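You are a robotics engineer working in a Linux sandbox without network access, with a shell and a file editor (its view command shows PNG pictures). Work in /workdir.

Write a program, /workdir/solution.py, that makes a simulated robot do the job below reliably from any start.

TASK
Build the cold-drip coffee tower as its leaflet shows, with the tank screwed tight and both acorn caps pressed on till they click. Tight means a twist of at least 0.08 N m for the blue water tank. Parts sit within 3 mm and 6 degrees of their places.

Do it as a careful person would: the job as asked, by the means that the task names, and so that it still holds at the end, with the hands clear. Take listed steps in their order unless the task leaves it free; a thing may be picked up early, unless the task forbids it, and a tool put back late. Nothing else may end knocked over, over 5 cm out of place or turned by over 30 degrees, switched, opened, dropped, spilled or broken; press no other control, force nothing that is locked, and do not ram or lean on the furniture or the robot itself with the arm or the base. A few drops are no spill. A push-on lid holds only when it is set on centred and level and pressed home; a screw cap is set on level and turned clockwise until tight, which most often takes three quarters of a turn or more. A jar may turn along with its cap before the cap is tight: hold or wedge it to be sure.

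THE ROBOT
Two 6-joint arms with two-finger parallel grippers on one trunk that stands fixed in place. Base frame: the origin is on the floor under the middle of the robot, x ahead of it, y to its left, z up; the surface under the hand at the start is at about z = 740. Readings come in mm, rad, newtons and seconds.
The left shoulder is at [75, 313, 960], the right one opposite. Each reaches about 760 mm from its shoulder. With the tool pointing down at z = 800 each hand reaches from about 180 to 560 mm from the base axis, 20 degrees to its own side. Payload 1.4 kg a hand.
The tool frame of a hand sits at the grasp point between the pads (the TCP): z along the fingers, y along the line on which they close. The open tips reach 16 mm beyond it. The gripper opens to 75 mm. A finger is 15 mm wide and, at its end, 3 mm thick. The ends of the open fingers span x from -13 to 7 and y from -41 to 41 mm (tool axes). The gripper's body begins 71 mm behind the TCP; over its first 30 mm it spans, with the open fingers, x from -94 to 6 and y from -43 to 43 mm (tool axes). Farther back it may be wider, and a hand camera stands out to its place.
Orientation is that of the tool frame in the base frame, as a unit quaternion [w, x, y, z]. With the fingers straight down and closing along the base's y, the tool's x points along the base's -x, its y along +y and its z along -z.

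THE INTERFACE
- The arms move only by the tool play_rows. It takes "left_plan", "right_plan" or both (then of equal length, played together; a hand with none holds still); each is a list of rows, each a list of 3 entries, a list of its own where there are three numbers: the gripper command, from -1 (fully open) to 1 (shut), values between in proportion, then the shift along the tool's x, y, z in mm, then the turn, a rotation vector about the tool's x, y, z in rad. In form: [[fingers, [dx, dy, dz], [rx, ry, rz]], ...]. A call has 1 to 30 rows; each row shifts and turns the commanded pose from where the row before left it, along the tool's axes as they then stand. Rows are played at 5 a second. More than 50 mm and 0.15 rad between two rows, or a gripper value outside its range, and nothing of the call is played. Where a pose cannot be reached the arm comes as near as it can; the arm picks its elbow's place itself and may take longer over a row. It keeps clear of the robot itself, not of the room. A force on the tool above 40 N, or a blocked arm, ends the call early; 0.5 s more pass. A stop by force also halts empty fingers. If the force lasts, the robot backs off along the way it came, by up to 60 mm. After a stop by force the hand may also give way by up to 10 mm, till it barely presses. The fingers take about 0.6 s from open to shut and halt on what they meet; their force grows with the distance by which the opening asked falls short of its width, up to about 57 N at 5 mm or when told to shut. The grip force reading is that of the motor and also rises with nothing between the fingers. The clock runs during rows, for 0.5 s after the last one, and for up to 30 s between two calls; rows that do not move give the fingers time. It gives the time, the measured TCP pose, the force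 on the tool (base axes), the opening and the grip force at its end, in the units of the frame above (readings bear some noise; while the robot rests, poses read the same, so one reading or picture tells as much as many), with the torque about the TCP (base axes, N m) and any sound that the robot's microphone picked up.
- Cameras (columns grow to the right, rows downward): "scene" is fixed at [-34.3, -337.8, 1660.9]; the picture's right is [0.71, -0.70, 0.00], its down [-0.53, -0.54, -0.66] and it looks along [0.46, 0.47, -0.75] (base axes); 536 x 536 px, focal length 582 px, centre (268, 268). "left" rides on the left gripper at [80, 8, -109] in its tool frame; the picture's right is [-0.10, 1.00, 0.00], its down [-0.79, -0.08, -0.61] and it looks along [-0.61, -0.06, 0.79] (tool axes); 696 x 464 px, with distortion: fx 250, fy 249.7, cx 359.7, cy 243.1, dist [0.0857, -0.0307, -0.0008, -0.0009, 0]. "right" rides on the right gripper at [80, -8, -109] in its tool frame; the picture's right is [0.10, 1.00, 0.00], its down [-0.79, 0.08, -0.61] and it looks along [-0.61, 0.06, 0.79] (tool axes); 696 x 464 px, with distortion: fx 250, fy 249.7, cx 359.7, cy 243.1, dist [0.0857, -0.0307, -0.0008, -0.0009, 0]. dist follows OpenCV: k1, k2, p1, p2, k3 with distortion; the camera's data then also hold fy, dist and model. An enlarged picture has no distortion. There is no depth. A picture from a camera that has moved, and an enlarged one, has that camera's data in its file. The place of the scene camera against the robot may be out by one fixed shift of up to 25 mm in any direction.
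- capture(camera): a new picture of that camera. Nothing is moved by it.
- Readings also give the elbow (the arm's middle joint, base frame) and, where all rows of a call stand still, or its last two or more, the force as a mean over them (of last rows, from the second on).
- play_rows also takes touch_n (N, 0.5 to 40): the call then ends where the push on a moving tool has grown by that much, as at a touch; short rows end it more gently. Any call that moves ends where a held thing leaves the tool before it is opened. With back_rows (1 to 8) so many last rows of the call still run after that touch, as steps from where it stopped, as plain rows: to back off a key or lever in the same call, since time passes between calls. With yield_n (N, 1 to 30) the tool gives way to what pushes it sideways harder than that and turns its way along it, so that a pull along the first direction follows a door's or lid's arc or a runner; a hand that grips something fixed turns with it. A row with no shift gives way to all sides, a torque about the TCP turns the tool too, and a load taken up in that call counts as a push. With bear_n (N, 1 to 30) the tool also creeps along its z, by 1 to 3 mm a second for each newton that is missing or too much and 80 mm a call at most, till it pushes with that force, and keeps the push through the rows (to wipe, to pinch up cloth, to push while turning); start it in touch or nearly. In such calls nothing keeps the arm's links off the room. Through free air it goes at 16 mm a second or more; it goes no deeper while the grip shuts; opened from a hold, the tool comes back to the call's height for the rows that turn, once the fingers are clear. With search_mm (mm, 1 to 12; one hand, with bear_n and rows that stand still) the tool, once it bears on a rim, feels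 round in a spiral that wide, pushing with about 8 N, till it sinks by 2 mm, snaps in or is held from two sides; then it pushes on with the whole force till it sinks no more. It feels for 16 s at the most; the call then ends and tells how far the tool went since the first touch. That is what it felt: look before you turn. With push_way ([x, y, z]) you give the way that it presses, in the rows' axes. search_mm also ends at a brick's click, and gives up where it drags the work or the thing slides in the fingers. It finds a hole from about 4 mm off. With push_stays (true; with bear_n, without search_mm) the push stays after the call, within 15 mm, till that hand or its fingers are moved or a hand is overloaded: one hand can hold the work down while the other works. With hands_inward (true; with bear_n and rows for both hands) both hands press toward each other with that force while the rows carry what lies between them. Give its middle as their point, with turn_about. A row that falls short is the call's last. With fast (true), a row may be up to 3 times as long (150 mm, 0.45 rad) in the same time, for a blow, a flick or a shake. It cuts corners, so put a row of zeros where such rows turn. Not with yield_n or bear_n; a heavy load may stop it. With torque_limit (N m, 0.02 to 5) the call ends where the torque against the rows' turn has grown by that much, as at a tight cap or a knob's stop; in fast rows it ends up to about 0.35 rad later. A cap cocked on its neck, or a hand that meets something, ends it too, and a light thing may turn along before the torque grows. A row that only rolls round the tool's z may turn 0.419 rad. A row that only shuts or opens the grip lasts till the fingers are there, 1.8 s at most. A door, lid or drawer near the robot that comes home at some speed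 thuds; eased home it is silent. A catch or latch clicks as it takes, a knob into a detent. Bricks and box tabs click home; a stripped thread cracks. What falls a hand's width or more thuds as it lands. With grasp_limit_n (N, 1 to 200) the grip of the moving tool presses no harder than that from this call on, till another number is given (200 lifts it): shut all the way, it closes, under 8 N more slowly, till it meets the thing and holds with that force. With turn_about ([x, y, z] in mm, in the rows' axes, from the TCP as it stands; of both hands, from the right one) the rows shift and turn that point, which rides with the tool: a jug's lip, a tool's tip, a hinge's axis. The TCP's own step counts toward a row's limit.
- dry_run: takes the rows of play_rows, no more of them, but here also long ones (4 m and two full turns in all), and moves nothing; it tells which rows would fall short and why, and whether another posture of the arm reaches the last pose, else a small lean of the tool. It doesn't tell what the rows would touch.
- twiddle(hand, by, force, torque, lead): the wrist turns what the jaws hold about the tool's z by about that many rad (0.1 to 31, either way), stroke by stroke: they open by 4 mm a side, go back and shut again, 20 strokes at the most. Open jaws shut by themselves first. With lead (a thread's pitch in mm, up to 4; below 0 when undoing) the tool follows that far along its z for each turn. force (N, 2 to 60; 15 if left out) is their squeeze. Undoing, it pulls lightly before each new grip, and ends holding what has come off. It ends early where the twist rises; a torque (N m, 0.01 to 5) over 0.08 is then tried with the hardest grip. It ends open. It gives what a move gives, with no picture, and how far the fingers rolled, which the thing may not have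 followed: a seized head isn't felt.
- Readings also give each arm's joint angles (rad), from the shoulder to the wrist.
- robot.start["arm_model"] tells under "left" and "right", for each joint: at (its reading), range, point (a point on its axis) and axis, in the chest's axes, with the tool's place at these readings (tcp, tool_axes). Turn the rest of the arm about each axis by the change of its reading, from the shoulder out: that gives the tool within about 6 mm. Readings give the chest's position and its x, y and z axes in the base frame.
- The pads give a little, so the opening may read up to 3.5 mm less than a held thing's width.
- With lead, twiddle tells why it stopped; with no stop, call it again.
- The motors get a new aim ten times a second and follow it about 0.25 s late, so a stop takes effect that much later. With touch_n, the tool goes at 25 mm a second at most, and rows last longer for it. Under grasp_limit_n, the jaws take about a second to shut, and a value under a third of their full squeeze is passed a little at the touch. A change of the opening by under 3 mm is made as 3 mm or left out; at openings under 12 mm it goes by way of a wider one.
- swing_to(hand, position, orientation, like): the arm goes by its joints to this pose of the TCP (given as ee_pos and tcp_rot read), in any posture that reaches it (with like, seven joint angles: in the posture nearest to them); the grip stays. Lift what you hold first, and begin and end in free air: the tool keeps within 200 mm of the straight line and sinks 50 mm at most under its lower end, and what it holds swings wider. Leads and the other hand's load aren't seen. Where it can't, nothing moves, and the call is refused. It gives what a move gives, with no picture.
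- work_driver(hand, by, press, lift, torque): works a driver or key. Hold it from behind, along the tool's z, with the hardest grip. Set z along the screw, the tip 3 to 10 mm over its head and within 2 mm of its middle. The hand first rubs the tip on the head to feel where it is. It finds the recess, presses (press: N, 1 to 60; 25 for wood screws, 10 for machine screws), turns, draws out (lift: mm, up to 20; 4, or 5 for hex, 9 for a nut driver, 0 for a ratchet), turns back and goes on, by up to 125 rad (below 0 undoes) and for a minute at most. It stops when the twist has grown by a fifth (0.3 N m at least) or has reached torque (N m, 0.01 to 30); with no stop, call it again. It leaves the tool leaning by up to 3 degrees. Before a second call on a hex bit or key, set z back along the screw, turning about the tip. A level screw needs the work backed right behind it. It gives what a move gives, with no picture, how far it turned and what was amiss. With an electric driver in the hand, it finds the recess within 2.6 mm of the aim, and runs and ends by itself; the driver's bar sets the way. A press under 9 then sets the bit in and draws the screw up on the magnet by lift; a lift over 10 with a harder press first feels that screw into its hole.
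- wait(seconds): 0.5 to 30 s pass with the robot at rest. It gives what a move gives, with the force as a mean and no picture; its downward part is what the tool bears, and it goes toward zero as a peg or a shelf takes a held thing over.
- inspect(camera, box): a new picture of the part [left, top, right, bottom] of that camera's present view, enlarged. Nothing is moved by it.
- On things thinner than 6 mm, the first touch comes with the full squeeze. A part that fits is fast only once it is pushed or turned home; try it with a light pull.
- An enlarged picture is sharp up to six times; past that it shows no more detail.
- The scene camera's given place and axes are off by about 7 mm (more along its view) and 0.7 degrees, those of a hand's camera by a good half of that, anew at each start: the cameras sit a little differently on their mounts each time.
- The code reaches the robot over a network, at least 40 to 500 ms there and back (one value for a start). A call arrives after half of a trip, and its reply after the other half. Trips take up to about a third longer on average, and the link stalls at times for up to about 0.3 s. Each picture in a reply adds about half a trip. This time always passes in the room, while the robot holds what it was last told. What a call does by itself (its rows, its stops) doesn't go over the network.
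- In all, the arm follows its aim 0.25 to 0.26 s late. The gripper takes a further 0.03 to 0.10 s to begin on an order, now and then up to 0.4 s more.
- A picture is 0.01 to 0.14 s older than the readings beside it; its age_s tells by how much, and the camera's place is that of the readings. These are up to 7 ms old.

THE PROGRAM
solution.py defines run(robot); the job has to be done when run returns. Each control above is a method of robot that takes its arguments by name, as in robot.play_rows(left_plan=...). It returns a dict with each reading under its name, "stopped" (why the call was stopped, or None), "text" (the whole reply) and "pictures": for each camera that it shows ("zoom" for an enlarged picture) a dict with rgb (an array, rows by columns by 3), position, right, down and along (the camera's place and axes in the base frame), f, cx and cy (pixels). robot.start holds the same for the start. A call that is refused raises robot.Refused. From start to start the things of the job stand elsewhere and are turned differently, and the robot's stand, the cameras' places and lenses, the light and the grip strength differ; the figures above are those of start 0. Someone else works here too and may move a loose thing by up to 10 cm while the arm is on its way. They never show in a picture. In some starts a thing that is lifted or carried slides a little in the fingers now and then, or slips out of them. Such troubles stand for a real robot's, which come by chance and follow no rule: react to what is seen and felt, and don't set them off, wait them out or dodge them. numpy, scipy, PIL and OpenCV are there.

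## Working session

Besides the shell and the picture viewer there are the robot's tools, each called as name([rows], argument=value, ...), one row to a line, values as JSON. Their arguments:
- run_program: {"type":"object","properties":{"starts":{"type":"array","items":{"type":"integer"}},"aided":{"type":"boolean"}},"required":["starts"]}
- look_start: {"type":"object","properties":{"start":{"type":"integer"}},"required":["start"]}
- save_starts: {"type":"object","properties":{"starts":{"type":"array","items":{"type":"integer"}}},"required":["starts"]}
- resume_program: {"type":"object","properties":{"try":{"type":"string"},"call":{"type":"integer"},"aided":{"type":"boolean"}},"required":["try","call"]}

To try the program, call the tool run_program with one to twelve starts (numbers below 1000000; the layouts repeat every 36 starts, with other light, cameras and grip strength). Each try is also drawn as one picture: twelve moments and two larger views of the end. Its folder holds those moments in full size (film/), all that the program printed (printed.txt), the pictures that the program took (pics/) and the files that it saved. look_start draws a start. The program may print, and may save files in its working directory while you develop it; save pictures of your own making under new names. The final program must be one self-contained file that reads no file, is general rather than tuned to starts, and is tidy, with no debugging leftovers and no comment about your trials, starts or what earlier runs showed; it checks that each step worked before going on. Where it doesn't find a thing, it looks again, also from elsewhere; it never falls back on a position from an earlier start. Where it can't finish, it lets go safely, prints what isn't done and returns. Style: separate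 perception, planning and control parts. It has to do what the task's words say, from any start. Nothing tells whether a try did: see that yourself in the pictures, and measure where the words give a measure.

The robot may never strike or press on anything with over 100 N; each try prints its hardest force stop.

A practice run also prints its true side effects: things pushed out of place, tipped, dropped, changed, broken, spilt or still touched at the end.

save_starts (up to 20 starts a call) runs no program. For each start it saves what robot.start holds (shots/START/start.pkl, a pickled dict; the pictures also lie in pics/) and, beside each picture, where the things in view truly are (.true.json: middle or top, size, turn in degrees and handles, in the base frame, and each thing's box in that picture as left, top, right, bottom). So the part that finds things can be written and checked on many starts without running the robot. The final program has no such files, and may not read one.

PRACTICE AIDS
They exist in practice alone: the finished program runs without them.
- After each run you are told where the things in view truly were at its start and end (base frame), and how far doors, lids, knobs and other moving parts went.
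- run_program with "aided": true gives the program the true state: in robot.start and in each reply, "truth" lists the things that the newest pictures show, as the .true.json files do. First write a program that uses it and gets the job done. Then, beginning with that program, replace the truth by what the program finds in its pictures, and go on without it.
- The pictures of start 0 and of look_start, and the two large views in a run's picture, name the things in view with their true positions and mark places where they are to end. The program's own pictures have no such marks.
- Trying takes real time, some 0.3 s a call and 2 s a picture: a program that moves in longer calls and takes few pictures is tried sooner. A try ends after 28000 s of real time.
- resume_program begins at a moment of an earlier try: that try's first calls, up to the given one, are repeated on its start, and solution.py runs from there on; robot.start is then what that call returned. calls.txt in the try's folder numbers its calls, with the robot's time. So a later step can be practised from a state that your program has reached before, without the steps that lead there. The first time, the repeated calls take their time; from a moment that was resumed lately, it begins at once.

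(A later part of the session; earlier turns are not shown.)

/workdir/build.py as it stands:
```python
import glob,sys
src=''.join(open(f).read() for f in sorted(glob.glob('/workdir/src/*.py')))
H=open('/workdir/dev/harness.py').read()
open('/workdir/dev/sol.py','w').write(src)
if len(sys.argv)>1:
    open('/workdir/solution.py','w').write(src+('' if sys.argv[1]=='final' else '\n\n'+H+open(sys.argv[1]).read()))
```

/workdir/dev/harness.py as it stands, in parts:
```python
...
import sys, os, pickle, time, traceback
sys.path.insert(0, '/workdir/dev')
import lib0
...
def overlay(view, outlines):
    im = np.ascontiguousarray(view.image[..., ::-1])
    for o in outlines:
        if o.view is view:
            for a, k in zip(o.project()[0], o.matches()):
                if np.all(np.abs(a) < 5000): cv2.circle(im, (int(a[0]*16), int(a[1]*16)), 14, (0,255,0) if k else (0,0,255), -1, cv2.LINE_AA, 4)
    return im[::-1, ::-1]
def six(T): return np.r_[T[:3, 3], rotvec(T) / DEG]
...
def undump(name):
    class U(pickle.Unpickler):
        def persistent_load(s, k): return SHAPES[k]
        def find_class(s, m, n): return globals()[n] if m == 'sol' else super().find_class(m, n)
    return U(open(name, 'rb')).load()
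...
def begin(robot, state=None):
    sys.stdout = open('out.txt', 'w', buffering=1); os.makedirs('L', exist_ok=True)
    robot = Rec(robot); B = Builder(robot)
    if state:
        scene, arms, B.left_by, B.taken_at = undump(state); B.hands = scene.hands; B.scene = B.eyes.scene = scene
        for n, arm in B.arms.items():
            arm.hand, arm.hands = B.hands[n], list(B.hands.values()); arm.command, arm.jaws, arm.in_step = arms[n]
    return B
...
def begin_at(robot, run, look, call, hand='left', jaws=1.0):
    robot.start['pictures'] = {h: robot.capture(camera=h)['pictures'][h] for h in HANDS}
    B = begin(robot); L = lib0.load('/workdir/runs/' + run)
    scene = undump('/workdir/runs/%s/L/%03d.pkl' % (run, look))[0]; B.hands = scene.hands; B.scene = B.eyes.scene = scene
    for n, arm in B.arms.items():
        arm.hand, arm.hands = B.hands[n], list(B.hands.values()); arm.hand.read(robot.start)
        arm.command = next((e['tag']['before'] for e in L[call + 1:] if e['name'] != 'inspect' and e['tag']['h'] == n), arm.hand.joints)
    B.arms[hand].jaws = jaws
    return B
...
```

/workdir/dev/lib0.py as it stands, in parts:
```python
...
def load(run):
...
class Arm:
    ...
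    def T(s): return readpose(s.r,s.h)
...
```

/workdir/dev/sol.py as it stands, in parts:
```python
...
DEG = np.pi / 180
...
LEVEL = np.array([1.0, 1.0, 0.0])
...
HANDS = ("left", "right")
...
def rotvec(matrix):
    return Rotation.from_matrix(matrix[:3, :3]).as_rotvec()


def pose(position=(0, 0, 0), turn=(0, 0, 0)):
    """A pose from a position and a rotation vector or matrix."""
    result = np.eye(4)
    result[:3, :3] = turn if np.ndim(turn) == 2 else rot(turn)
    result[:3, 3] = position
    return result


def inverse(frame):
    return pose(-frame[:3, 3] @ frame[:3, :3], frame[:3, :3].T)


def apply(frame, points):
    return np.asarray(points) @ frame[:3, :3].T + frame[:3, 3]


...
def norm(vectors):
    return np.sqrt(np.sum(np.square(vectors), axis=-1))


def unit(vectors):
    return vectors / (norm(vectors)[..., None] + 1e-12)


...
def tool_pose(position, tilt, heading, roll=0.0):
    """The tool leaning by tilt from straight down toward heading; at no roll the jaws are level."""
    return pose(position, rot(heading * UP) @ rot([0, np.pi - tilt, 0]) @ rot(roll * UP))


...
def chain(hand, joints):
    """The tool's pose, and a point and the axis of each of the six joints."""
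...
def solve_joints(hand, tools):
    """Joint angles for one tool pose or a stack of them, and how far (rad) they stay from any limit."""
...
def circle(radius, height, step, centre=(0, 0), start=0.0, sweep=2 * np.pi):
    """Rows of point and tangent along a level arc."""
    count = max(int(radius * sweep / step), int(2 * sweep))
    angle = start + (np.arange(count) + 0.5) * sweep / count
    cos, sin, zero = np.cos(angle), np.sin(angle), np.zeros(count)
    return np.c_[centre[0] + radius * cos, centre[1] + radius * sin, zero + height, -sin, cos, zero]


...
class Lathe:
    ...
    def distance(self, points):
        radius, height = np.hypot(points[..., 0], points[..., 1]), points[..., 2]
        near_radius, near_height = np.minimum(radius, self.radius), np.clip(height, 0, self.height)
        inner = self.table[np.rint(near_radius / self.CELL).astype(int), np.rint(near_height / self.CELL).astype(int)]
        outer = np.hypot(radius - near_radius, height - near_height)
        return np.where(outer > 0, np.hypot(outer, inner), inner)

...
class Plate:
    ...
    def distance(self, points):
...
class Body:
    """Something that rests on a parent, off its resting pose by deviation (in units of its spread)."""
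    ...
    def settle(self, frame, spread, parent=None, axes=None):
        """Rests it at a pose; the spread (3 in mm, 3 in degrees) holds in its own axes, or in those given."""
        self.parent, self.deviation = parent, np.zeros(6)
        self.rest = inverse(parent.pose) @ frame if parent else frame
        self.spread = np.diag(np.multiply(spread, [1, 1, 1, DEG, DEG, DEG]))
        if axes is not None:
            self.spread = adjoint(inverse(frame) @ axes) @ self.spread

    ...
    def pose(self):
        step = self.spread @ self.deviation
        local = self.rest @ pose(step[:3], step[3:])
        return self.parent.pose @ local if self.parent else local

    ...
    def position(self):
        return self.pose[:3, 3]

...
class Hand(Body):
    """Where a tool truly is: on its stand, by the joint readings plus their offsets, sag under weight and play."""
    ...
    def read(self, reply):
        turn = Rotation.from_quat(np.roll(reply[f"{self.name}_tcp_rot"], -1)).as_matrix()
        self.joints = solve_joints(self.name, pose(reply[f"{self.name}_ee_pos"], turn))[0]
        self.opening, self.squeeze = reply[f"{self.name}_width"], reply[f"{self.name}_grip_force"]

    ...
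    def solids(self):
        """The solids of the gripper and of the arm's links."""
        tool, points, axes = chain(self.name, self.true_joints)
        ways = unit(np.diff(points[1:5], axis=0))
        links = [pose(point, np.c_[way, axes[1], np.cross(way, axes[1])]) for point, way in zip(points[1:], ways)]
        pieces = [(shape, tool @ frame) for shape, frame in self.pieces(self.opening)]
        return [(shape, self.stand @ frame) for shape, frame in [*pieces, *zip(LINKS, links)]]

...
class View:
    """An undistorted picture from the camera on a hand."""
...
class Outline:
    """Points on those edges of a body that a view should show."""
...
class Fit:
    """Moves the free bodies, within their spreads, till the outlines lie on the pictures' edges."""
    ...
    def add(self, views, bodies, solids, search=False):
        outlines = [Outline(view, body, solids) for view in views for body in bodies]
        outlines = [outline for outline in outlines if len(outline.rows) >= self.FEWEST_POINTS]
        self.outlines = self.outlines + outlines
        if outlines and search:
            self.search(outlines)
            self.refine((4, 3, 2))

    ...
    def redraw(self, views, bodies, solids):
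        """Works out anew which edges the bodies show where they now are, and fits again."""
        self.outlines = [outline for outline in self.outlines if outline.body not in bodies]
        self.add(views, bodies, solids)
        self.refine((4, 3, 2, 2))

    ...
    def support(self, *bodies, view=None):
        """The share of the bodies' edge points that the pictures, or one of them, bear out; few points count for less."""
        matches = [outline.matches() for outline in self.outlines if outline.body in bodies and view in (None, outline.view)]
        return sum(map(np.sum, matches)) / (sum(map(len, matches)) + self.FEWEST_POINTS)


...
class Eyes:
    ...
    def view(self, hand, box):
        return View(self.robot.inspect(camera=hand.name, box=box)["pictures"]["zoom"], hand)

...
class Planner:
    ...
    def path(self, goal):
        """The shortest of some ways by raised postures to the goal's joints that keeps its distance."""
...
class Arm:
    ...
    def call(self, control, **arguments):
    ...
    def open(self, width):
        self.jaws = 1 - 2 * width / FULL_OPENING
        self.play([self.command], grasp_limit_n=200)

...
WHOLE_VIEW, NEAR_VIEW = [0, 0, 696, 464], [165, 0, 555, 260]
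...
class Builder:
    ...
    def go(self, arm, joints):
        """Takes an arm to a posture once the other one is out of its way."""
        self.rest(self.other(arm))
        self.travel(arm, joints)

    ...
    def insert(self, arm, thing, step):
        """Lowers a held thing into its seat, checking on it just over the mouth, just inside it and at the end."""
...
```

```bash
cd /workdir && cat > dev/surv.py <<'EOF'
import sys,re,os,glob; sys.path.insert(0,'/workdir/dev')
exec(open('/workdir/dev/sol.py').read()); exec(open('/workdir/dev/harness.py').read())
for d in sorted(glob.glob('/workdir/runs/%s'%sys.argv[1])):
    L=lib0.load(d);S=undump(d+'/L/state_survey.pkl')[0];T={}
    for e in L[:62]:
        for t in e['r'].get('truth',[]) or []: T[(t['name'],*t['centre'])]=t
    out=[]
    for b in S.things:
        c=[np.subtract(b.position[:2],t['centre'][:2]) for t in T.values() if b.name.split()[0] in t['name']]
        if c: out.append('%s %.0f,%.0f'%(b.name[:3],*min(c,key=norm)))
    print(d.split('/')[-1],*out)
    print('    ',*['%s off %s lens %.3f'%(n,h.offsets/DEG,h.lens) for n,h in S.hands.items()])
EOF
python3 dev/surv.py '051_*' | cut -c1-260; grep -A1 "^STEP" runs/051_start9/out.txt | grep look | cut -c1-120
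```

```text
051_start1 bas 0,0 rou -0,0 squ -1,1 cor -1,0 car -1,-0 fun 0,-1 col 0,-0 cup 0,-0 fil 1,-0 dis 0,-0 val 1,1 tan 126,121 lid 1,-0 two 1,1 two 1,1 soc 2,1 soc 2,1
     left off [-0.2  0.3 -0.2 -0.3 -0.7 -2.3] lens 1.000 right off [ 0.1  0.5  0.1 -1.2 -1.3  3.2] lens 1.000
051_start13 bas 0,-1 rou 0,-0 squ 0,0 cor -0,0 car -1,-0 fun -0,-1 col -1,-1 cup -0,-1 fil 0,-1 dis -0,-1 val 0,-1 tan 87,113 lid 1,-1 two 0,-0 two 0,0 soc 1,-1 soc 0,-0
     left off [ 0.2  0.1  0.2 -3.3  1.6 -4. ] lens 1.000 right off [-0.3  0.3 -0.4 -3.6 -2.6 -3.2] lens 1.000
051_start14 bas 0,1 rou 1,1 squ 1,1 cor 1,1 car 1,1 fun 1,1 col 0,1 cup 0,1 fil 0,1 dis 0,1 val 1,1 tan -20,143 lid 1,0 two 1,0 two 1,0 soc 1,1 soc 1,1
     left off [-0.   0.   0.4 -3.3 -0.3  1.1] lens 1.000 right off [ 0.  -0.1  0.5 -3.1  0.1  1.2] lens 1.000
051_start17 bas -1,-1 rou -0,-1 squ -1,-1 cor 1,-1 car 0,-1 fun -0,-1 col -1,-1 cup -1,-1 fil -0,-1 dis -1,-0 val -0,-1 tan 12,142 lid -2,-0 two -1,-2 two -1,-1 soc -1,-1 soc -2,-0
     left off [ 0.1 -0.5  0.3  0.4 -0.1 -1.8] lens 1.000 right off [ 0.3 -0.2  0.3 -0.5  1.6  3.1] lens 1.001
051_start2 bas -0,-0 rou 1,-0 squ -0,-0 cor 1,-0 car 0,0 fun 1,-0 col 0,0 cup -0,-0 fil 0,0 dis -1,1 val -0,0 tan 166,22 lid -0,0 two -0,-0 two 0,-0 soc 0,-0 soc -0,0
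     left off [-0.1  0.6  0.4 -0.4 -0.8  0.9] lens 1.000 right off [-0.5  0.2  0.5 -0.6 -2.9  1.5] lens 1.000
051_start4 bas -1,-1 rou -2,-2 squ -1,-1 cor -1,-1 car -1,-1 fun -1,-2 col -1,-1 cup -1,-1 fil -1,-1 dis -1,-1 val -1,-1 tan 110,32 lid -0,1 two -2,-1 two -2,-0 soc -2,0 soc -1,1
     left off [ 0.3 -0.3  0.   1.5  2.5  3. ] lens 1.000 right off [-0.1 -0.1 -0.2  0.2 -2.   0. ] lens 1.001
051_start5 bas -1,0 rou 1,-0 squ 0,-1 cor 0,-0 car 0,0 fun 0,0 col -0,0 cup -0,1 fil -0,1 dis -0,0 val 0,1 tan -10,118 lid -1,1 two -1,0 two -1,1 soc -1,1 soc -1,1
     left off [-0.2  0.1 -0.   0.1 -2.2  0.8] lens 1.000 right off [-0.2  0.2 -0.2  2.4 -1.  -0.6] lens 1.000
051_start7 bas -1,1 rou -1,2 squ -1,2 cor -2,1 car -1,0 fun -2,2 col -2,1 cup -1,1 fil -0,1 dis -0,1 val 0,1 tan 105,39 lid 0,1 two -0,2 two -0,1 soc -0,1 soc 0,1
     left off [ 0.1  0.4 -0.2 -0.3  1.7  1.2] lens 1.000 right off [-0.1  0.7  0.4 -1.1 -1.6 -5.7] lens 1.000
051_start8 bas 0,1 rou 0,1 squ 1,1 cor 0,2 car 0,0 fun 1,1 col 0,1 cup -0,1 fil -0,1 dis -0,1 val 0,2 tan 50,180 lid -0,1 two 0,1 two -0,2 soc -1,2 soc -0,2
     left off [ 0.1 -0.4  0.3 -1.   0.6  1.7] lens 1.000 right off [-0.3  0.1  0.2 -0.3 -3.  -1.5] lens 1.000
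051_start9 bas -1,-2 rou 0,-2 squ -0,-2 cor 1,-2 car -0,-2 fun -1,-2 col -0,-2 cup -1,-2 fil -1,-2 dis -1,-1 val -1,-2 tan -19,174 lid -2,-1 aco -2,-2 aco -195,72 two -1,-3 two -1,-2 soc -1,-2 soc -2,-2
     left off [-0.1 -0.4  0.2  5.  -1.4 -1.2] lens 1.000 right off [-0.   0.   0.6 -0.2  0.4 -3. ] lens 1.000
  look 1 c64 t87 cpu0.1 cork pa sup 0.82 moved [ 1.3  1.5 -0.3  0.   0.   0. ] hand 1.1
  look 8 c94 t124 cpu0.1 carafe sup 0.76 moved [1.6 0.3 0.1 0.  0.  0. ] hand 0.7
  look 15 c130 t165 cpu0.1 funnel sup 0.87 moved [ 2.3  0.5 -0.5  0.   0.   0. ] hand 1.8
  look 21 c160 t201 cpu0.1 two-pin sup 0.84 moved [ 3.  -2.5 -0.4  0.   0.   0. ] hand 2.2
  look 28 c194 t243 cpu0.1 two-pin sup 0.73 moved [ 1.9 -2.5 -0.3  0.   0.   0. ] hand 2.2
  look 36 c240 t296 cpu0.1 round-h sup 0.73 moved [ 5.  -0.  -0.2  0.   0.   0.2] hand 1.5
  look 44 c285 t348 cpu0.1 collar sup 0.92 moved [ 1.9 -0.1 -0.4  0.   0.   0. ] hand 1.2
  look 50 c314 t384 cpu0.1 cup sup 0.73 moved [ 1.4 -1.1  0.   0.   0.   0. ] hand 0.6
  look 57 c353 t431 cpu0.1 filter sup 0.75 moved [ 1.2 -1.  -0.2  0.   0.   0. ] hand 1.1
  look 64 c406 t492 cpu0.1 dish sup 0.90 moved [ 1.3 -2.3 -0.3  0.   0.   0. ] hand 1.3
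  look 70 c440 t536 cpu0.1 socket  sup 0.74 moved [ 2.6 -2.9 -0.4  0.   0.   0. ] hand 2.3
  look 78 c478 t590 cpu0.1 socket  sup 0.67 moved [ 2.6 -3.7 -0.3  0.   0.   0. ] hand 2.4
  look 85 c517 t645 cpu0.2 square- sup 0.91 moved [13.8 -1.  -0.3  0.   0.  -0.1] hand 0.3
```

```bash
cd /workdir && cat src/42*
```

```text
def locate_camera(hand, views):
    """Corrects a camera's mount by the gripper's edges, which alone stay sharp in the mean of its views."""
    mean = copy.copy(views[0])
    mean.image, mean.hand = np.rint(sum(view.image.astype(np.float32) for view in views) / len(views)).astype(np.uint8), hand
    gripper = Body("gripper", Wire(np.multiply(GRIPPER_EDGES, [1, SIDE[hand.name], 1])))
    gripper.settle(hand.pose, (3.5, 3.5, 3.5, 0.3, 0.3, 0.3), hand)
    fit = Fit([gripper])
    fit.add([mean], [gripper], [], search=True)
    fit.refine((3, 2, 2))
    if fit.support(gripper) > 0.7:
        hand.mount = inverse(gripper.pose) @ hand.pose @ hand.mount


def feature_tracks(views):
    """Follows spots of texture through the views: for each sighting its view, its spot and its pixel."""
    sift = cv2.SIFT_create(1600, contrastThreshold=0.01, enable_precise_upscale=True)
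    pixels, looks = [], []
    for view in views:
        spots, look = sift.detectAndCompute(cv2.cvtColor(view.image, cv2.COLOR_RGB2GRAY), view.free_of_gripper())
        pixels.append(np.array([spot.pt for spot in spots]))
        looks.append(np.sqrt(look / look.sum(axis=1, keepdims=True)))
    starts = np.cumsum([0] + [len(spots) for spots in pixels])
    links = []
    for a, b in itertools.combinations(range(len(views)), 2):
        unlike = 1 - looks[a] @ looks[b].T
        best, two = unlike.argmin(axis=1), np.partition(unlike, 1, axis=1)[:, :2]
        first = np.nonzero((two[:, 0] < 0.64 * two[:, 1]) & (two[:, 0] <= unlike.min(axis=0)[best]))[0]
        if len(first) >= 20:
            agree = cv2.findEssentialMat(views[a].rays(pixels[a][first])[:, :2], views[b].rays(pixels[b][best[first]])[:, :2],
                                         np.eye(3), cv2.USAC_MAGSAC, 0.999, 0.7 / views[a].focal)[1]
            if agree is not None and agree.sum() >= 15:
                links.append(np.c_[starts[a] + first, starts[b] + best[first]][agree.ravel() > 0])
    links = np.vstack(links).T
    labels = connected_components(coo_matrix((np.ones(links.shape[1]), links), (starts[-1],) * 2), directed=False)[1]
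    kept = np.bincount(labels)[labels] >= 3
    view_of = np.repeat(np.arange(len(views)), np.diff(starts))
    return view_of[kept], np.unique(labels[kept], return_inverse=True)[1], np.vstack(pixels)[kept]


def summed(index, values, count):
    """Sums the values that share an index."""
    picker = coo_matrix((np.ones(len(index)), (index, np.arange(len(index)))), (count, len(index)))
    return (picker @ values.reshape(len(index), -1)).reshape(count, *values.shape[1:])


class Calibration:
    """Finds each arm's reading errors by a bundle adjustment of wide views through the arms' kinematics.

    Unknown for a hand: joint offsets, sags, its stand, the camera's turn about the TCP and its focal length.
    Unknown for a view: the joints' play. A spot is a direction and a nearness as seen from MIDDLE.
    What ties all this to the base frame is that a tool pointing down is read at nearly its true place.
    """
    SPREAD = np.r_[np.array([1, 1, 1, 3, 2, 3, 0, 0.3, 0.3, 0.8, 1.5, 0.5]) * DEG, 30, 30, 30,
                   np.array([0.3, 2, 1, 0.2, 0.2, 0.2]) * DEG, 0.001]
    USUAL_SAG = np.array([0, 1.1, 0.2, 3.0, 7.6, 0.5]) * DEG
    DOWNWARD_AT = [(300, 250, 980), (400, 300, 850), (400, 150, 780), (500, 200, 780)]
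    DOWNWARD_ERROR, DOWNWARD_SPREAD = np.array([1.0, 0.0, 1.7]), np.array([1.5, 3.5, 0.8])
    MIDDLE = np.array([300.0, 100.0, 1050.0])
    LEEWAY = 1.5  # how much more than their play the joints may be off in postures other than the views'

    def __init__(self, hands, views):
        self.hands, self.views, self.mounts = hands, views, [hand.mount for hand in hands]
        self.downward = []
        for hand, (x, y, z) in itertools.product(hands, self.DOWNWARD_AT):
            self.downward.append(copy.copy(hand))
            self.downward[-1].joints = solve_joints(hand.name, tool_pose((x, y * SIDE[hand.name], z), 0, 0))[0]
        self.postures = [view.hand for view in views] + self.downward
        self.values = np.zeros(len(hands) * len(self.SPREAD) + 6 * len(self.postures))
        self.view_of, self.spot_of, pixels = feature_tracks(views)
        self.rays = views[0].rays(pixels)
        cameras = np.array([view.camera for view in views])[self.view_of]
        guesses = cameras[:, :3, 3] - self.MIDDLE + 700 * np.einsum("nij,nj->ni", cameras[:, :3, :3], unit(self.rays))
        self.spots = unit(summed(self.spot_of, np.c_[guesses / 1000, np.ones(len(guesses))], self.spot_of.max() + 1))

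    def publish(self):
        """Writes the values into the hands, and returns how each posture's twist and lens depend on them."""
        size = len(self.SPREAD)
        basis = np.zeros((len(self.postures), 7, len(self.values)))
        for number, (hand, mount) in enumerate(zip(self.hands, self.mounts)):
            own = slice(number * size, (number + 1) * size)
            offsets, sag, shift, lean, turn, lens = np.split(self.values[own] * self.SPREAD, [6, 12, 15, 18, 21])
            found = dict(offsets=offsets, sag=sag + self.USUAL_SAG, stand=pose(shift, lean),
                         mount=pose(turn=turn) @ mount, lens=1 + lens[0])
            vars(hand).update(found, spread=np.diag(self.LEEWAY * Hand.PLAY))
            for index, posture in enumerate(self.postures):
                if posture.name == hand.name:
                    play = len(self.hands) * size + 6 * index + np.arange(6)
                    vars(posture).update(found, deviation=self.values[play])
                    joints = posture.joint_twists()
                    basis[index, :, own] = self.SPREAD * block_diag(
                        np.c_[joints, joints * posture.levers(posture.joints), np.eye(6), adjoint(posture.pose)[:, 3:]], 1)
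                    basis[index][:6, play] = posture.twists()
        return basis.reshape(-1, len(self.values))

    def downward_terms(self):
        """The normal equations (a matrix with its right side) that hold each downward tool near its reading."""
        terms = []
        for posture in self.downward:
            miss = forward(posture.name, posture.joints)[:3, 3] + self.DOWNWARD_ERROR - posture.position
            rows = np.c_[np.eye(3), np.cross(posture.position, np.eye(3)), np.zeros(3), miss] / self.DOWNWARD_SPREAD[:, None]
            terms.append(rows.T[:7] @ rows)
        return terms

    def improve(self, tolerance):
        """One Gauss-Newton step with the spots eliminated; gives the misses (px) before it."""
        basis, count = self.publish(), len(self.postures)
        cameras = np.array([view.camera for view in self.views])[self.view_of]
        lenses = np.array([view.hand.lens for view in self.views])[self.view_of]
        eyes, spots = cameras[:, :3, 3], self.spots[self.spot_of]
        rays = unit(np.c_[self.rays[:, :2], lenses])
        seen = np.einsum("nij,nj->ni", cameras[:, :3, :3], rays)
        sight = spots[:, :3] + spots[:, 3:] * (self.MIDDLE - eyes) / 1000
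        way = unit(sight)
        across = (np.eye(3) - way[:, :, None] * way[:, None]) / norm(sight)[:, None, None]
        by_spot = np.concatenate([across, across @ (self.MIDDLE - eyes)[..., None] / 1000], axis=2)
        by_shift = -across * spots[:, 3:, None] / 1000
        by_turn = np.cross(eyes[:, None], by_shift) + np.cross(np.eye(3), seen[:, None])
        by_lens = (seen * rays[:, 2:] - cameras[:, :3, 2]) * rays[:, 2:]
        misses = norm(seen - way) * self.views[0].focal
        weights = self.views[0].focal / max(0.4, tolerance / 2) / np.sqrt(1 + (misses / tolerance) ** 2)
        rows = np.concatenate([by_spot, by_shift, by_turn, by_lens[..., None], (seen - way)[..., None]], axis=2)
        rows *= weights[:, None, None]
        products = rows.transpose(0, 2, 1) @ rows
        of_spot = summed(self.spot_of, products[:, :4], len(self.spots))
        of_view = np.vstack([summed(self.view_of, products[:, 4:11, 4:], len(self.views)), self.downward_terms()])
        mixed = summed(self.spot_of * count + self.view_of, products[:, 4:11, :4], len(self.spots) * count)
        mixed = mixed.reshape(len(self.spots), -1, 4)
        loose = np.linalg.inv(of_spot[..., :4] + np.eye(4) + 1e6 * self.spots[:, :, None] * self.spots[:, None])
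        passed = mixed @ loose
        matrix = block_diag(*of_view[..., :7]) - np.tensordot(passed, mixed, axes=([0, 2], [0, 2]))
        pull = of_view[..., 7].ravel() - np.einsum("mij,mj->i", passed, of_spot[..., 11])
        step = np.linalg.solve(basis.T @ matrix @ basis + np.eye(len(self.values)), basis.T @ pull - self.values)
        self.values = self.values + step
        self.spots = unit(self.spots + np.einsum("mij,mj->mi", loose, of_spot[..., 11] - (basis @ step) @ mixed))
        return misses

    def solve(self):
        """Calibrates the hands; gives the share of sightings explained, and the spots that are well placed."""
        for tolerance in np.maximum(60 * 0.65 ** np.arange(20), 0.4):
            misses = self.improve(tolerance)
        self.publish()
        sure = (np.bincount(self.spot_of, misses < 0.7) >= 4) & (self.spots[:, 3] > 0.1)
        return np.mean(misses < 0.7), self.MIDDLE + 1000 * self.spots[sure, :3] / self.spots[sure, 3:]
```

```bash
cd /workdir && cat > dev/stale.py <<'EOF'
import sys,re,os,glob; sys.path.insert(0,'/workdir/dev')
exec(open('/workdir/dev/sol.py').read()); exec(open('/workdir/dev/harness.py').read())
for d in sorted(glob.glob('/workdir/runs/%s'%sys.argv[1])):
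    L=lib0.load(d);H={h:Hand(h,L[0]['r']) for h in HANDS};out=[]
    for i,e in enumerate(L):
        if 'left_ee_pos' in e['r']:
            for h in H.values(): h.read(e['r'])
        if e['name']=='inspect':
            h=H[e['kw']['camera']];out.append((norm((h.pose@h.mount)[:3,3]-e['r']['pictures']['zoom']['position']),i))
    out.sort(reverse=True);print(d.split('/')[-1],*['%.1f@%d'%o for o in out[:8]],'median %.2f'%out[len(out)//2][0])
L=lib0.load('/workdir/runs/051_start9')
for i in (516,518,532): print(L[i]['r']['left_joint angles'],L[i]['r']['left_wrist_force'],L[i+1+(i==516)]['tag']['before'].round(3).tolist())
EOF
python3 dev/stale.py '051_*' | cut -c1-200; for s in 1 2 4 7 8 13 14; do grep -A3 "^STEP..square" runs/051_start$s/out.txt | head -3 | tail -2| cut -c1-100 | paste - -; done
```

```text
051_start1 1.1@486 0.9@106 0.7@449 0.7@19 0.7@18 0.7@651 0.7@718 0.7@498 median 0.40
051_start13 1.7@103 1.5@632 1.3@998 1.1@49 1.1@48 1.0@335 1.0@498 1.0@944 median 0.36
051_start14 1.8@223 1.3@369 1.1@795 1.0@1051 0.9@649 0.9@86 0.9@651 0.9@173 median 0.35
051_start17 2.4@383 2.2@143 1.3@228 1.2@103 1.2@407 1.2@173 1.1@222 1.1@94 median 0.45
051_start2 0.9@49 0.9@48 0.9@189 0.9@348 0.9@597 0.8@535 0.8@530 0.8@46 median 0.35
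051_start4 2.0@60 1.9@61 1.7@573 1.5@37 1.5@575 1.4@102 1.2@178 1.1@570 median 0.51
051_start5 1.4@36 1.3@37 1.3@142 1.1@413 1.1@225 1.0@436 0.9@72 0.9@303 median 0.48
051_start7 1.1@488 0.9@52 0.9@107 0.9@185 0.9@645 0.8@217 0.8@46 0.8@45 median 0.38
051_start8 2.9@115 1.7@690 1.1@557 0.9@749 0.9@280 0.8@647 0.8@789 0.8@37 median 0.35
051_start9 1.6@677 1.3@121 1.2@776 1.1@639 1.1@262 0.8@591 0.8@721 0.8@134 median 0.34
[-0.438, 1.105, 0.0, 0.756, 0.993, 1.459, 0.949] [4.8, 1.8, 1.5] [-0.439, 1.128, 0.733, 1.01, 1.457, 0.953]
[-0.412, 1.382, 0.0, 0.424, 1.045, 1.459, 0.983] [-6.6, -3.0, 3.0] [-0.407, 1.407, 0.398, 1.065, 1.465, 0.982]
[-0.414, 1.412, 0.0, 0.37, 1.07, 1.454, 0.976] [2.3, 1.5, 6.1] [-0.411, 1.432, 0.438, 1.092, 1.501, 0.968]
```

```bash
cd /workdir && ls runs/051_start9/pics | sed -n '1,3p;200,203p'; cat > dev/relook.py <<'EOF'
import sys,re,os,glob; sys.path.insert(0,'/workdir/dev')
exec(open('/workdir/dev/sol.py').read()); exec(open('/workdir/dev/harness.py').read())
def load_look(run,n):
    d='/workdir/runs/'+run;L=lib0.load(d);scene,hands,points,groups=undump(d+'/L/%03d.pkl'%n);views=[]
    for h,(c,f,_) in zip(hands,pickle.load(open(d+'/L/%03d.views'%n,'rb'))):
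        p=L[c]['r']['pictures']['zoom'];views.append(View(dict(p,rgb=cv2.imread(p['file'])[...,::-1]),h))
    return scene,hands,groups,views,L
if __name__=='__main__':
    scene,hands,groups,views,L=load_look(sys.argv[1],int(sys.argv[2]));ims=[]
    for v in views:
        im=np.ascontiguousarray(overlay(v,[o for o in (Outline(v,b,[]) for b in scene.things) if len(o.rows)>3])[::-1,::-1])
        for sh,f in scene.fixtures[3:6]:
            for p in apply(inverse(v.camera)@f,list(itertools.product(*zip(sh.low,sh.high)))):
                if p[2]>20: cv2.circle(im,tuple(int(a) for a in p[:2]/p[2]*v.focal+v.centre),2,(255,0,0),-1)
        ims.append(im[::-1,::-1])
    cv2.imwrite('/workdir/tmp/relook.png',np.hstack(ims))
EOF
python3 dev/relook.py 051_start9 85 2>&1 | tail -3
```

```text
000_left.json
000_left.png
000_right.json
258_zoom.png
259_zoom.json
259_zoom.png
264_zoom.json
```

View /workdir/tmp/relook.png

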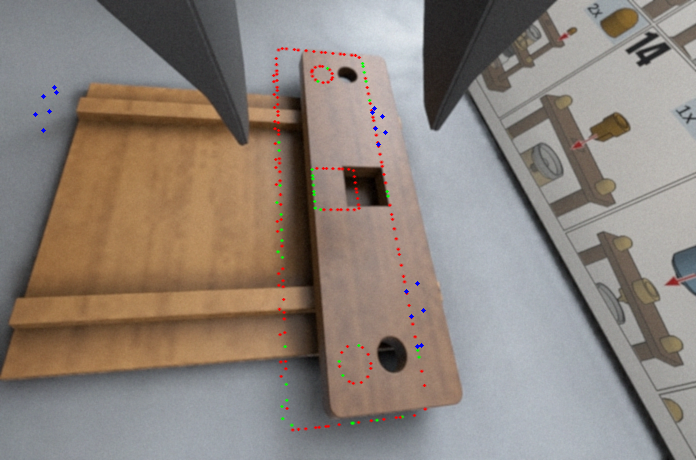

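```bash
cd /workdir && cat > dev/calv.py <<'EOF'
import sys,re,os,glob; sys.path.insert(0,'/workdir/dev')
exec(open('/workdir/dev/sol.py').read()); exec(open('/workdir/dev/harness.py').read())
for d in sorted(glob.glob('/workdir/runs/%s'%sys.argv[1])):
    L=lib0.load(d);S=undump(d+'/L/state_survey.pkl')[0]
    print(d.split('/')[-1][4:],*['%s sag %s stand %s mount %s'%(n[0],h.sag[1:]/DEG,six(h.stand),six(h.mount@inverse(Hand(n,L[0]['r']).mount))) for n,h in S.hands.items() if n=='left'])
EOF
python3 dev/calv.py '051_*' | cut -c1-260; for s in 1 2 4 7 8 13 14 9; do grep -A1 "^STEP" runs/051_start$s/out.txt | grep -E "look.*(square|round|two)" | sed -e 's/.*moved//' -e 's/ \+/ /g' | paste -s ; done
```

```text
start1 l sag [1.2 0.2 3.1 7.5 0.5] stand [17.2 -1.2 -1.6  0.  -1.1  0.1] mount [-3.4 -2.4  3.3  0.2 -0.1 -0. ]
start13 l sag [1.1 0.2 3.1 7.8 0.5] stand [ 1.8 -5.3  1.7 -0.  -0.9 -0.2] mount [ 4.7  0.8 -0.8 -0.1 -0.3  0. ]
start14 l sag [1.2 0.2 3.  7.8 0.5] stand [ 3.3  3.9  1.9  0.1 -0.8  0. ] mount [-0.6  2.1 -0.   0.1 -0.3  0. ]
start17 l sag [1.  0.2 3.2 7.7 0.5] stand [ 4.9 -1.   1.9  0.  -0.1 -0.1] mount [-3.7  3.3  2.1 -0.4  0.3  0.2]
start2 l sag [1.1 0.2 3.1 8.  0.5] stand [22.2  3.4  1.1  0.1 -1.2 -0. ] mount [ 6.   1.3 -1.3 -0.4  0.4  0.2]
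start4 l sag [1.1 0.2 3.1 7.9 0.5] stand [11.3 -3.1 -0.9 -0.1 -0.4 -0.4] mount [ 0.2  4.4 -1.1 -0.2  0.2 -0.1]
start5 l sag [1.1 0.2 3.1 7.5 0.5] stand [12.6  5.7 -0.4  0.1 -0.6  0.2] mount [-2.3 -2.4  3.2  0.5 -0.  -0.1]
start7 l sag [1.1 0.2 3.  7.5 0.5] stand [14.1 -3.6 -0.3 -0.1 -1.  -0.2] mount [-6.9  0.8 -1.5 -0.4 -0.1  0.2]
start8 l sag [1.2 0.2 3.  7.5 0.5] stand [ 1.9  0.9  2.2 -0.  -0.3 -0.2] mount [ 0.8  0.1  4.3 -0.2 -0.3  0.1]
start9 l sag [1.1 0.2 3.2 7.7 0.5] stand [24.9  0.6 -3.2 -0.  -0.2 -0.1] mount [ 2.   3.  -0.3  0.3  0.  -0.2]
 [ 1. -1.5 -0.1 0. 0. 0. ] hand 0.6	 [ 0.4 -1.3 -0. 0. 0. 0. ] hand 0.6	 [ 0.5 -0.3 0.1 0. 0. 0.1] hand 0.6	 [ 1.4 -1. 0.1 0. 0. -0.1] hand 0.9
 [ 1.6 -1.1 -0.2 0. 0. 0. ] hand 1.2	 [ 0.8 -1.6 -0.2 0. 0. 0. ] hand 1.4	 [ 0.5 -0.9 0.1 0. 0. 0.2] hand 0.7	 [ 1.1 1.4 -0. 0. 0. 0. ] hand 0.7
 [ 4. -2.4 -0.2 0. 0. 0. ] hand 1.3	 [ 2.8 -1.6 -0.2 0. 0. 0. ] hand 1.3	 [ 1.4 1.3 -0. 0. 0. 0. ] hand 0.5	 [ 2.4 0.6 -0. 0. 0. -0.1] hand 0.6
 [ 1.3 -1.4 -0.1 0. 0. 0. ] hand 0.6	 [ 1.3 -1.6 -0.1 0. 0. 0. ] hand 0.7	 [0.3 0.4 0.1 0. 0. 0.2] hand 0.5	 [ 1.2 0.3 0. 0. 0. -0. ] hand 0.3
 [ 1.2 -1.7 -0.1 0. 0. 0. ] hand 1.0	 [ 1.2 -1.5 -0.1 0. 0. 0. ] hand 0.8	 [ 0.5 0.4 -0.1 0. 0. 0.1] hand 0.3	 [ 1. 0.8 -0. 0. 0. 0.1] hand 0.3
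 [ 1.5 -1.4 -0.1 0. 0. 0. ] hand 0.9	 [-0.5 -1.4 -0.1 0. 0. 0. ] hand 1.1	 [ 0.8 -0.1 0. 0. 0. 0.1] hand 0.4	 [1.2 0.6 0. 0. 0. 0.1] hand 0.3
 [ 1.2 -2. -0.1 0. 0. 0. ] hand 1.1	 [-0.7 0.1 0. 0. 0. 0. ] hand 0.2	 [0.3 0.8 0. 0. 0. 0. ] hand 0.6	 [1. 1.2 0. 0. 0. 0.1] hand 0.5	 [ 0.1 -0.9 0. 0. 0. -0.2] hand 0.7
 [ 3. -2.5 -0.4 0. 0. 0. ] hand 2.2	 [ 1.9 -2.5 -0.3 0. 0. 0. ] hand 2.2	 [ 5. -0. -0.2 0. 0. 0.2] hand 1.5	 [13.8 -1. -0.3 0. 0. -0.1] hand 0.3
```

```bash
cd /workdir && cat > dev/radial.py <<'EOF'
import sys,re,os,glob; sys.path.insert(0,'/workdir/dev')
exec(open('/workdir/dev/sol.py').read()); exec(open('/workdir/dev/harness.py').read())
R=[]
for d in sorted(sum((glob.glob('/workdir/runs/%s_*'%k) for k in ('016','023','048','051')),[])):
    for l in open(d+'/out.txt'):
        m=re.match(r'  look (\d+) c\d+ \S+ \S+ (.*?) +sup (\S+) moved \[(.*?)\] hand',l)
        if not m or float(m.group(3))<0.6: continue
        try: scene,hands,points,groups=undump(d+'/L/%03d.pkl'%int(m.group(1)))
        except Exception: continue
        h=hands[0];t=groups[0][0]
        if t.parent is not None: continue
        _,P,_=chain(h.name,h.joints);u=unit(P[3]-P[1]);sh=apply(h.stand,P[3])-P[3];mv=np.array(m.group(4).split(),float)[:3]
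        tb=solve_joints(h.name,h.pose)[0][2]-0.24
        R.append((d.split('/')[-1],m.group(2),(h.joints[2]-0.24)/DEG,tb/DEG,sh@u,mv@unit(u*LEVEL)))
R.sort(key=lambda r:min(r[2],r[3]))
for r in [r for r in R if abs(r[4])>4][:32]: print('%s %s read %.0f true %.0f shift %.1f moved %.1f'%r)
EOF
python3 dev/radial.py
```

```text
051_start9 square- read 30 true 0 shift 20.0 moved 12.1
016_start11 square- read 26 true 33 shift -9.3 moved -0.6
023_start11 square- read 28 true 35 shift -9.7 moved 0.0
048_start11 square- read 28 true 35 shift -9.1 moved 0.6
048_start47 square- read 28 true 35 shift -8.9 moved -0.3
051_start9 round-h read 43 true 29 shift 19.5 moved 4.4
023_start0 square- read 43 true 30 shift 18.7 moved 4.6
048_start0 square- read 44 true 31 shift 19.1 moved 4.5
016_start0 square- read 46 true 33 shift 19.0 moved 4.6
016_start18 round-h read 44 true 37 shift 10.2 moved 0.8
023_start18 round-h read 44 true 38 shift 10.1 moved 0.5
051_start13 square- read 38 true 46 shift -12.7 moved 1.3
048_start4 round-h read 42 true 39 shift 4.8 moved 0.5
023_start14 square- read 39 true 45 shift -9.5 moved 1.3
023_start4 round-h read 43 true 39 shift 5.1 moved 0.8
048_start13 square- read 39 true 48 shift -14.2 moved 1.2
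023_start11 round-h read 39 true 45 shift -9.1 moved 0.5
051_start14 square- read 40 true 46 shift -9.3 moved 1.3
016_start11 round-h read 40 true 45 shift -8.7 moved 0.4
048_start47 round-h read 40 true 45 shift -8.3 moved -0.0
023_start13 square- read 40 true 48 shift -13.5 moved 1.1
051_start4 round-h read 44 true 40 shift 5.9 moved 1.6
048_start11 round-h read 41 true 46 shift -8.5 moved 0.4
016_start4 round-h read 44 true 41 shift 4.6 moved 0.9
023_start0 round-h read 51 true 41 shift 18.7 moved 0.7
016_start4 square- read 44 true 41 shift 4.2 moved 1.2
048_start17 square- read 43 true 41 shift 4.0 moved 2.6
048_start0 round-h read 52 true 42 shift 19.1 moved 0.8
048_start4 square- read 44 true 42 shift 4.1 moved 0.8
023_start4 square- read 45 true 42 shift 4.6 moved 1.3
051_start4 square- read 45 true 42 shift 5.3 moved 2.5
016_start17 square- read 44 true 42 shift 4.1 moved 2.8
```

```bash
cd /workdir && grep -h "CHECKPOINT survey" runs/051_start{9,13}/out.txt | cut -c1-40; cat > dev/t10.py <<'EOF'
def run(robot):
    s = os.getcwd().split('start')[-1].split('_')[0]
    robot.start['pictures'] = {h: robot.capture(camera=h)['pictures'][h] for h in HANDS}
    B = begin(robot, '/workdir/runs/051_start%s/L/state_survey.pkl' % s); arm = B.arms['left']; h = arm.hand
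    for bearing_ in (20, -25):
      for r in (420, 460, 490, 515, 535, 550, 562, 570, 576, 580):
        tool = tool_pose((60 + r * np.cos(bearing_ * DEG), 300 + r * np.sin(bearing_ * DEG), 905), 25 * DEG, bearing_ * DEG)
        q, room = solve_joints('left', tool)
        if room < 0.02: continue
        B.go(arm, q); arm.call('wait', seconds=0.5)
        p = copy.copy(h); v = B.eyes.view(p, WHOLE_VIEW); before = p.pose
        world = Body('w'); world.settle(pose(before[:3, 3]), (6, 3, 4, 0.5, 0.5, 0.5)); things = []
        for t in B.scene.things:
            b = Body(t.name, t.shape); b.settle(t.pose, np.zeros(6), world); things.append(b)
        fit = Fit([world]); fit.add([v], things, [(t.shape, t.pose) for t in things if not t.shape.clear] + p.solids(), search=True); fit.redraw([v], things, [(t.shape, t.pose) for t in things if not t.shape.clear] + p.solids())
        true = pose(before[:3, 3]) @ inverse(world.pose) @ before
        _, P, _ = chain('left', h.joints); u = unit(P[3] - P[1])
        print('read %.0f model %.0f seen %.0f shift %.1f err radial %.1f' % ((h.joints[2] - 0.24) / DEG, (solve_joints('left', before)[0][2] - 0.24) / DEG, (solve_joints('left', true)[0][2] - 0.24) / DEG, (apply(h.stand, P[3]) - P[3]) @ u, (true - before)[:3, 3] @ u), (true - before)[:3, 3], rotvec(true @ inverse(before)) / DEG, 'sup %.2f' % fit.support(*things), 'dq', (solve_joints('left', true)[0] - h.joints) / DEG)
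EOF
python3 build.py dev/t10.py; python3 - <<'EOF'
import sys; sys.path.insert(0,'/workdir/dev')
from sol import *
for r in (420, 460, 490, 515, 535, 550, 562, 570, 576, 580):
    q,room=solve_joints('left',tool_pose((60+r,300,905),25*DEG,0));print(r,round((q[2]-.24)/DEG),round(float(room),2),end=' | ')
EOF
```

```text
CHECKPOINT survey call 61 t 53.1 cpu 63 
CHECKPOINT survey call 61 t 76.3 cpu 61 
420 84 0.37 | 460 71 0.31 | 490 60 0.26 | 515 49 0.21 | 535 38 0.17 | 550 27 0.12 | 562 12 0.05 | 570 0 -0.04 | 576 0 -0.08 | 580 0 -0.11 | 
```

```bash
cd /workdir && sed -i 's/(420, 460, 490, 515, 535, 550, 562, 570, 576, 580)/(420, 470, 500, 518, 530, 541, 550, 557, 562)/' dev/t10.py && python3 build.py dev/t10.py
```

```text
(no output)
```

resume_program(try="051_start9", call=61)

```text
start 9: the program ran to its end; ended at 106 s after 57 calls; force stops 0; side effects: none; picture: runs/052_start9/film.png
truly, at the start (base frame, mm): tower base middle [489.0, 217.0, 753.0], turned -82.0 degrees; cork pad middle [384.0, 612.0, 756.0], turned -79.0 degrees; small carafe middle [400.0, 477.0, 770.0], turned -79.0 degrees; carafe funnel middle [483.0, 356.0, 750.0], turned -90.0 degrees; two-pin post middle [642.0, 77.0, 809.0], turned -93.0 degrees; two-pin post middle [639.0, 17.0, 809.0], turned -93.0 degrees; round-hole shelf middle [508.0, 489.0, 757.0], turned -102.0 degrees; brass collar middle [358.0, 303.0, 747.0], turned -87.0 degrees; amber brew cup middle [362.0, 217.0, 770.0], turned -83.0 degrees; stemmed filter middle [351.0, 151.0, 765.0], turned -80.0 degrees; drip dish middle [413.0, 49.0, 747.0], turned -119.0 degrees; socket post middle [636.0, -43.0, 798.0], turned -93.0 degrees; socket post middle [633.0, -103.0, 798.0],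 turned -93.0 degrees; square-hole shelf middle [599.0, 470.0, 757.0], turned -102.0 degrees; tank lid middle [512.0, -198.0, 752.0], turned -110.0 degrees; acorn cap middle [506.0, -101.0, 750.0], turned -85.0 degrees
truly, at the end (base frame, mm): tower base middle [489.0, 217.0, 753.0], turned -82.0 degrees; cork pad middle [384.0, 612.0, 756.0], turned -79.0 degrees; small carafe middle [400.0, 477.0, 770.0], turned -79.0 degrees; carafe funnel middle [483.0, 356.0, 750.0], turned -90.0 degrees; two-pin post middle [642.0, 77.0, 809.0], turned -93.0 degrees; two-pin post middle [639.0, 17.0, 809.0], turned -93.0 degrees; round-hole shelf middle [508.0, 489.0, 757.0], turned -102.0 degrees; brass collar middle [358.0, 303.0, 747.0], turned -87.0 degrees; amber brew cup middle [362.0, 217.0, 770.0], turned -83.0 degrees; stemmed filter middle [351.0, 151.0, 765.0], turned -80.0 degrees; drip dish middle [413.0, 49.0, 747.0], turned -119.0 degrees; socket post middle [636.0, -43.0, 798.0], turned -93.0 degrees; socket post middle [633.0, -103.0, 798.0], turned -93.0 degrees; square-hole shelf middle [599.0, 470.0, 757.0], turned -102.0 degrees; drip valve middle [493.0, 63.0, 772.0], turned -89.0 degrees; tank lid middle [512.0, -198.0, 752.0], turned -110.0 degrees
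```

```bash
cd /workdir && ls runs | tail -1; cat runs/052*/out.txt | sed 's/  */ /g' | head -24
```

```text
052_start9
read 83 model 78 seen 78 shift 17.8 err radial -1.1 [-2.5 2. 0.8] [-0.2 -0.4 0.1] sup 0.74 dq [ 0.5 4.1 -5.1 6. -1.5 -0.5]
read 69 model 61 seen 62 shift 18.3 err radial -0.6 [-2.5 2. 2. ] [-0.1 -0.5 0.1] sup 0.77 dq [ 0.4 4.3 -6.2 6.8 -1.5 -0.6]
read 57 model 47 seen 48 shift 18.6 err radial -0.5 [-2.4 2.3 2. ] [-0.1 -0.3 0.1] sup 0.78 dq [ 0.4 5.3 -8.4 8.2 -1.5 -0.6]
read 49 model 37 seen 39 shift 18.8 err radial -1.9 [-3.8 1.9 2.1] [-0.2 -0.3 0.2] sup 0.80 dq [ 0.3 5.7 -9.4 8.9 -1.5 -0.6]
read 42 model 28 seen 32 shift 18.9 err radial -4.5 [-6.5 1.4 1.7] [-0.2 -0.1 0.2] sup 0.83 dq [ 0.3 5.7 -9.7 9.3 -1.5 -0.6]
read 35 model 16 seen 25 shift 19.0 err radial -7.3 [-9.2 1.1 1.1] [-0.2 -0. 0.1] sup 0.83 dq [ 0.2 5.8 -9.9 9.5 -1.5 -0.8]
read 29 model 0 seen 18 shift 19.1 err radial -9.8 [-11.9 1.1 0.7] [-0.2 0.2 0.1] sup 0.84 dq [ 0.1 6.2 -10.9 10.3 -1.5 -1. ]
read 21 model 0 seen 9 shift 19.1 err radial -12.7 [-14.8 0.6 0.2] [-0.2 0.2 0.2] sup 0.84 dq [ 0.1 6.8 -12.2 11.1 -1.5 -0.9]
read 12 model 0 seen 0 shift 19.2 err radial -16.4 [-18.8 0.7 -0.6] [-0.2 0.3 0.2] sup 0.84 dq [ -0.1 6.8 -12.4 11.3 -1.5 -1. ]
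read 84 model 78 seen 80 shift 16.4 err radial -1.4 [-1.1 2.5 0.9] [-0.2 -0.4 -0. ] sup 0.58 dq [-1.7 3.5 -4.4 5.7 -1.9 -2.9]
read 69 model 62 seen 63 shift 16.9 err radial -1.0 [-1.1 2.6 2.1] [ 0.1 -0.4 0.1] sup 0.59 dq [-1.5 3.9 -5.7 6.8 -1.6 -2.6]
read 58 model 50 seen 51 shift 17.2 err radial -1.0 [-0.9 2.9 2.1] [-0. -0.3 0.1] sup 0.59 dq [-1.5 4.5 -7.1 7.6 -1.7 -2.6]
read 49 model 39 seen 40 shift 17.3 err radial -1.3 [-1.3 3. 2.3] [-0. -0.3 0.1] sup 0.55 dq [-1.4 5.1 -8.5 8.4 -1.7 -2.5]
read 43 model 31 seen 34 shift 17.4 err radial -1.7 [-1.3 3.2 1.8] [-0.1 -0.4 0. ] sup 0.58 dq [-1.4 5.5 -9.3 8.8 -1.8 -2.6]
read 35 model 18 seen 26 shift 17.6 err radial -4.9 [-4.8 3.6 1.4] [-0.1 -0.3 0.1] sup 0.58 dq [-1.3 5.6 -9.6 9.2 -1.7 -2.3]
read 29 model 0 seen 19 shift 17.6 err radial -7.2 [-7.3 3.7 1. ] [-0. -0.1 0.1] sup 0.56 dq [ -1.1 6.1 -10.7 10. -1.7 -2.2]
read 21 model 0 seen 8 shift 17.7 err radial -11.1 [-11.2 4.3 0.3] [0.1 0.1 0.2] sup 0.57 dq [ -1. 6.7 -12.2 11. -1.6 -2. ]
read 16 model 0 seen 0 shift 17.7 err radial -13.3 [-13.5 4.5 -0.5] [-0. 0.2 0.4] sup 0.55 dq [ -1. 8.4 -15.6 12.7 -1.6 -1.7]
```

```bash
cd /workdir
cat > /tmp/q.py <<'EOF'
import sys,re,os,glob; sys.path.insert(0,'/workdir/dev')
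exec(open('/workdir/dev/sol.py').read()); exec(open('/workdir/dev/harness.py').read())
# least gap between fingers and other tower parts at release, for every step
for d in sorted(glob.glob('/workdir/runs/%s_*'%sys.argv[1])):
    L=lib0.load(d);out=[];looks=[(int(a),int(b)) for a,b in re.findall(r'  look (\d+) c(\d+)',open(d+'/out.txt').read())]
    for i,e in enumerate(L):
        if e['name']=='play_rows' and e['tag']['where'][-3:-1]==['let_go','open']:
            n=next((a for a,b in looks if b>i),None)
            if n is None: continue
            scene,hands,points,groups=undump(d+'/L/%03d.pkl'%n);h=hands[0];t=groups[-1][-1];g=[]
            for k in (i-1,i):
                h.read(L[k]['r']);P=np.vstack([apply(f,sh.skin) for sh,f in h.solids()[:4]])
                g.append(min(b.shape.distance(apply(inverse(b.pose),P)).min() for b in scene.tower.values() if b is not t))
            if min(g)<6: out.append('%s %.1f'%(t.name[:3],min(g)))
    print(d.split('/')[-1],*out)
EOF
cp /tmp/q.py dev/gaps.py; python3 dev/gaps.py 051
```

```text
051_start1 cor 1.7 fun 0.7 col 1.2 fil 0.3 dis 1.0 aco 2.8 aco 1.9 val 1.8
051_start13 cor 1.7 fun 1.7 col 3.1 fil 1.1 dis 1.2 aco 2.0 aco 2.8 val 1.6
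051_start14 cor 1.6 fun 2.1 col 1.9 fil 1.8 dis 2.0 aco 2.8 aco 1.7 val 2.0
051_start17 cor 1.4 fun 1.7 col 2.0
051_start2 cor 1.3 fun 1.3 col 2.7 fil 0.3 dis 0.5 aco 1.7 aco 1.5 val 1.0
051_start4 cor 1.5 fun 1.6 col 1.4 fil -0.2 dis 1.1 aco 0.7 aco 2.5 val 1.1
051_start5 cor 1.3 fun 1.3 col 1.2
051_start7 cor 2.0 fun 2.6 col 1.3 fil 0.8 dis 1.3 aco 1.8 aco 3.0 val 1.9
051_start8 cor 1.5 fun 0.9 col 1.2 fil -0.2 dis 2.2 aco 2.5 aco 2.8 val 3.7
051_start9 cor 1.1 fun 2.3 col 1.0 fil 0.0 dis 0.3
```

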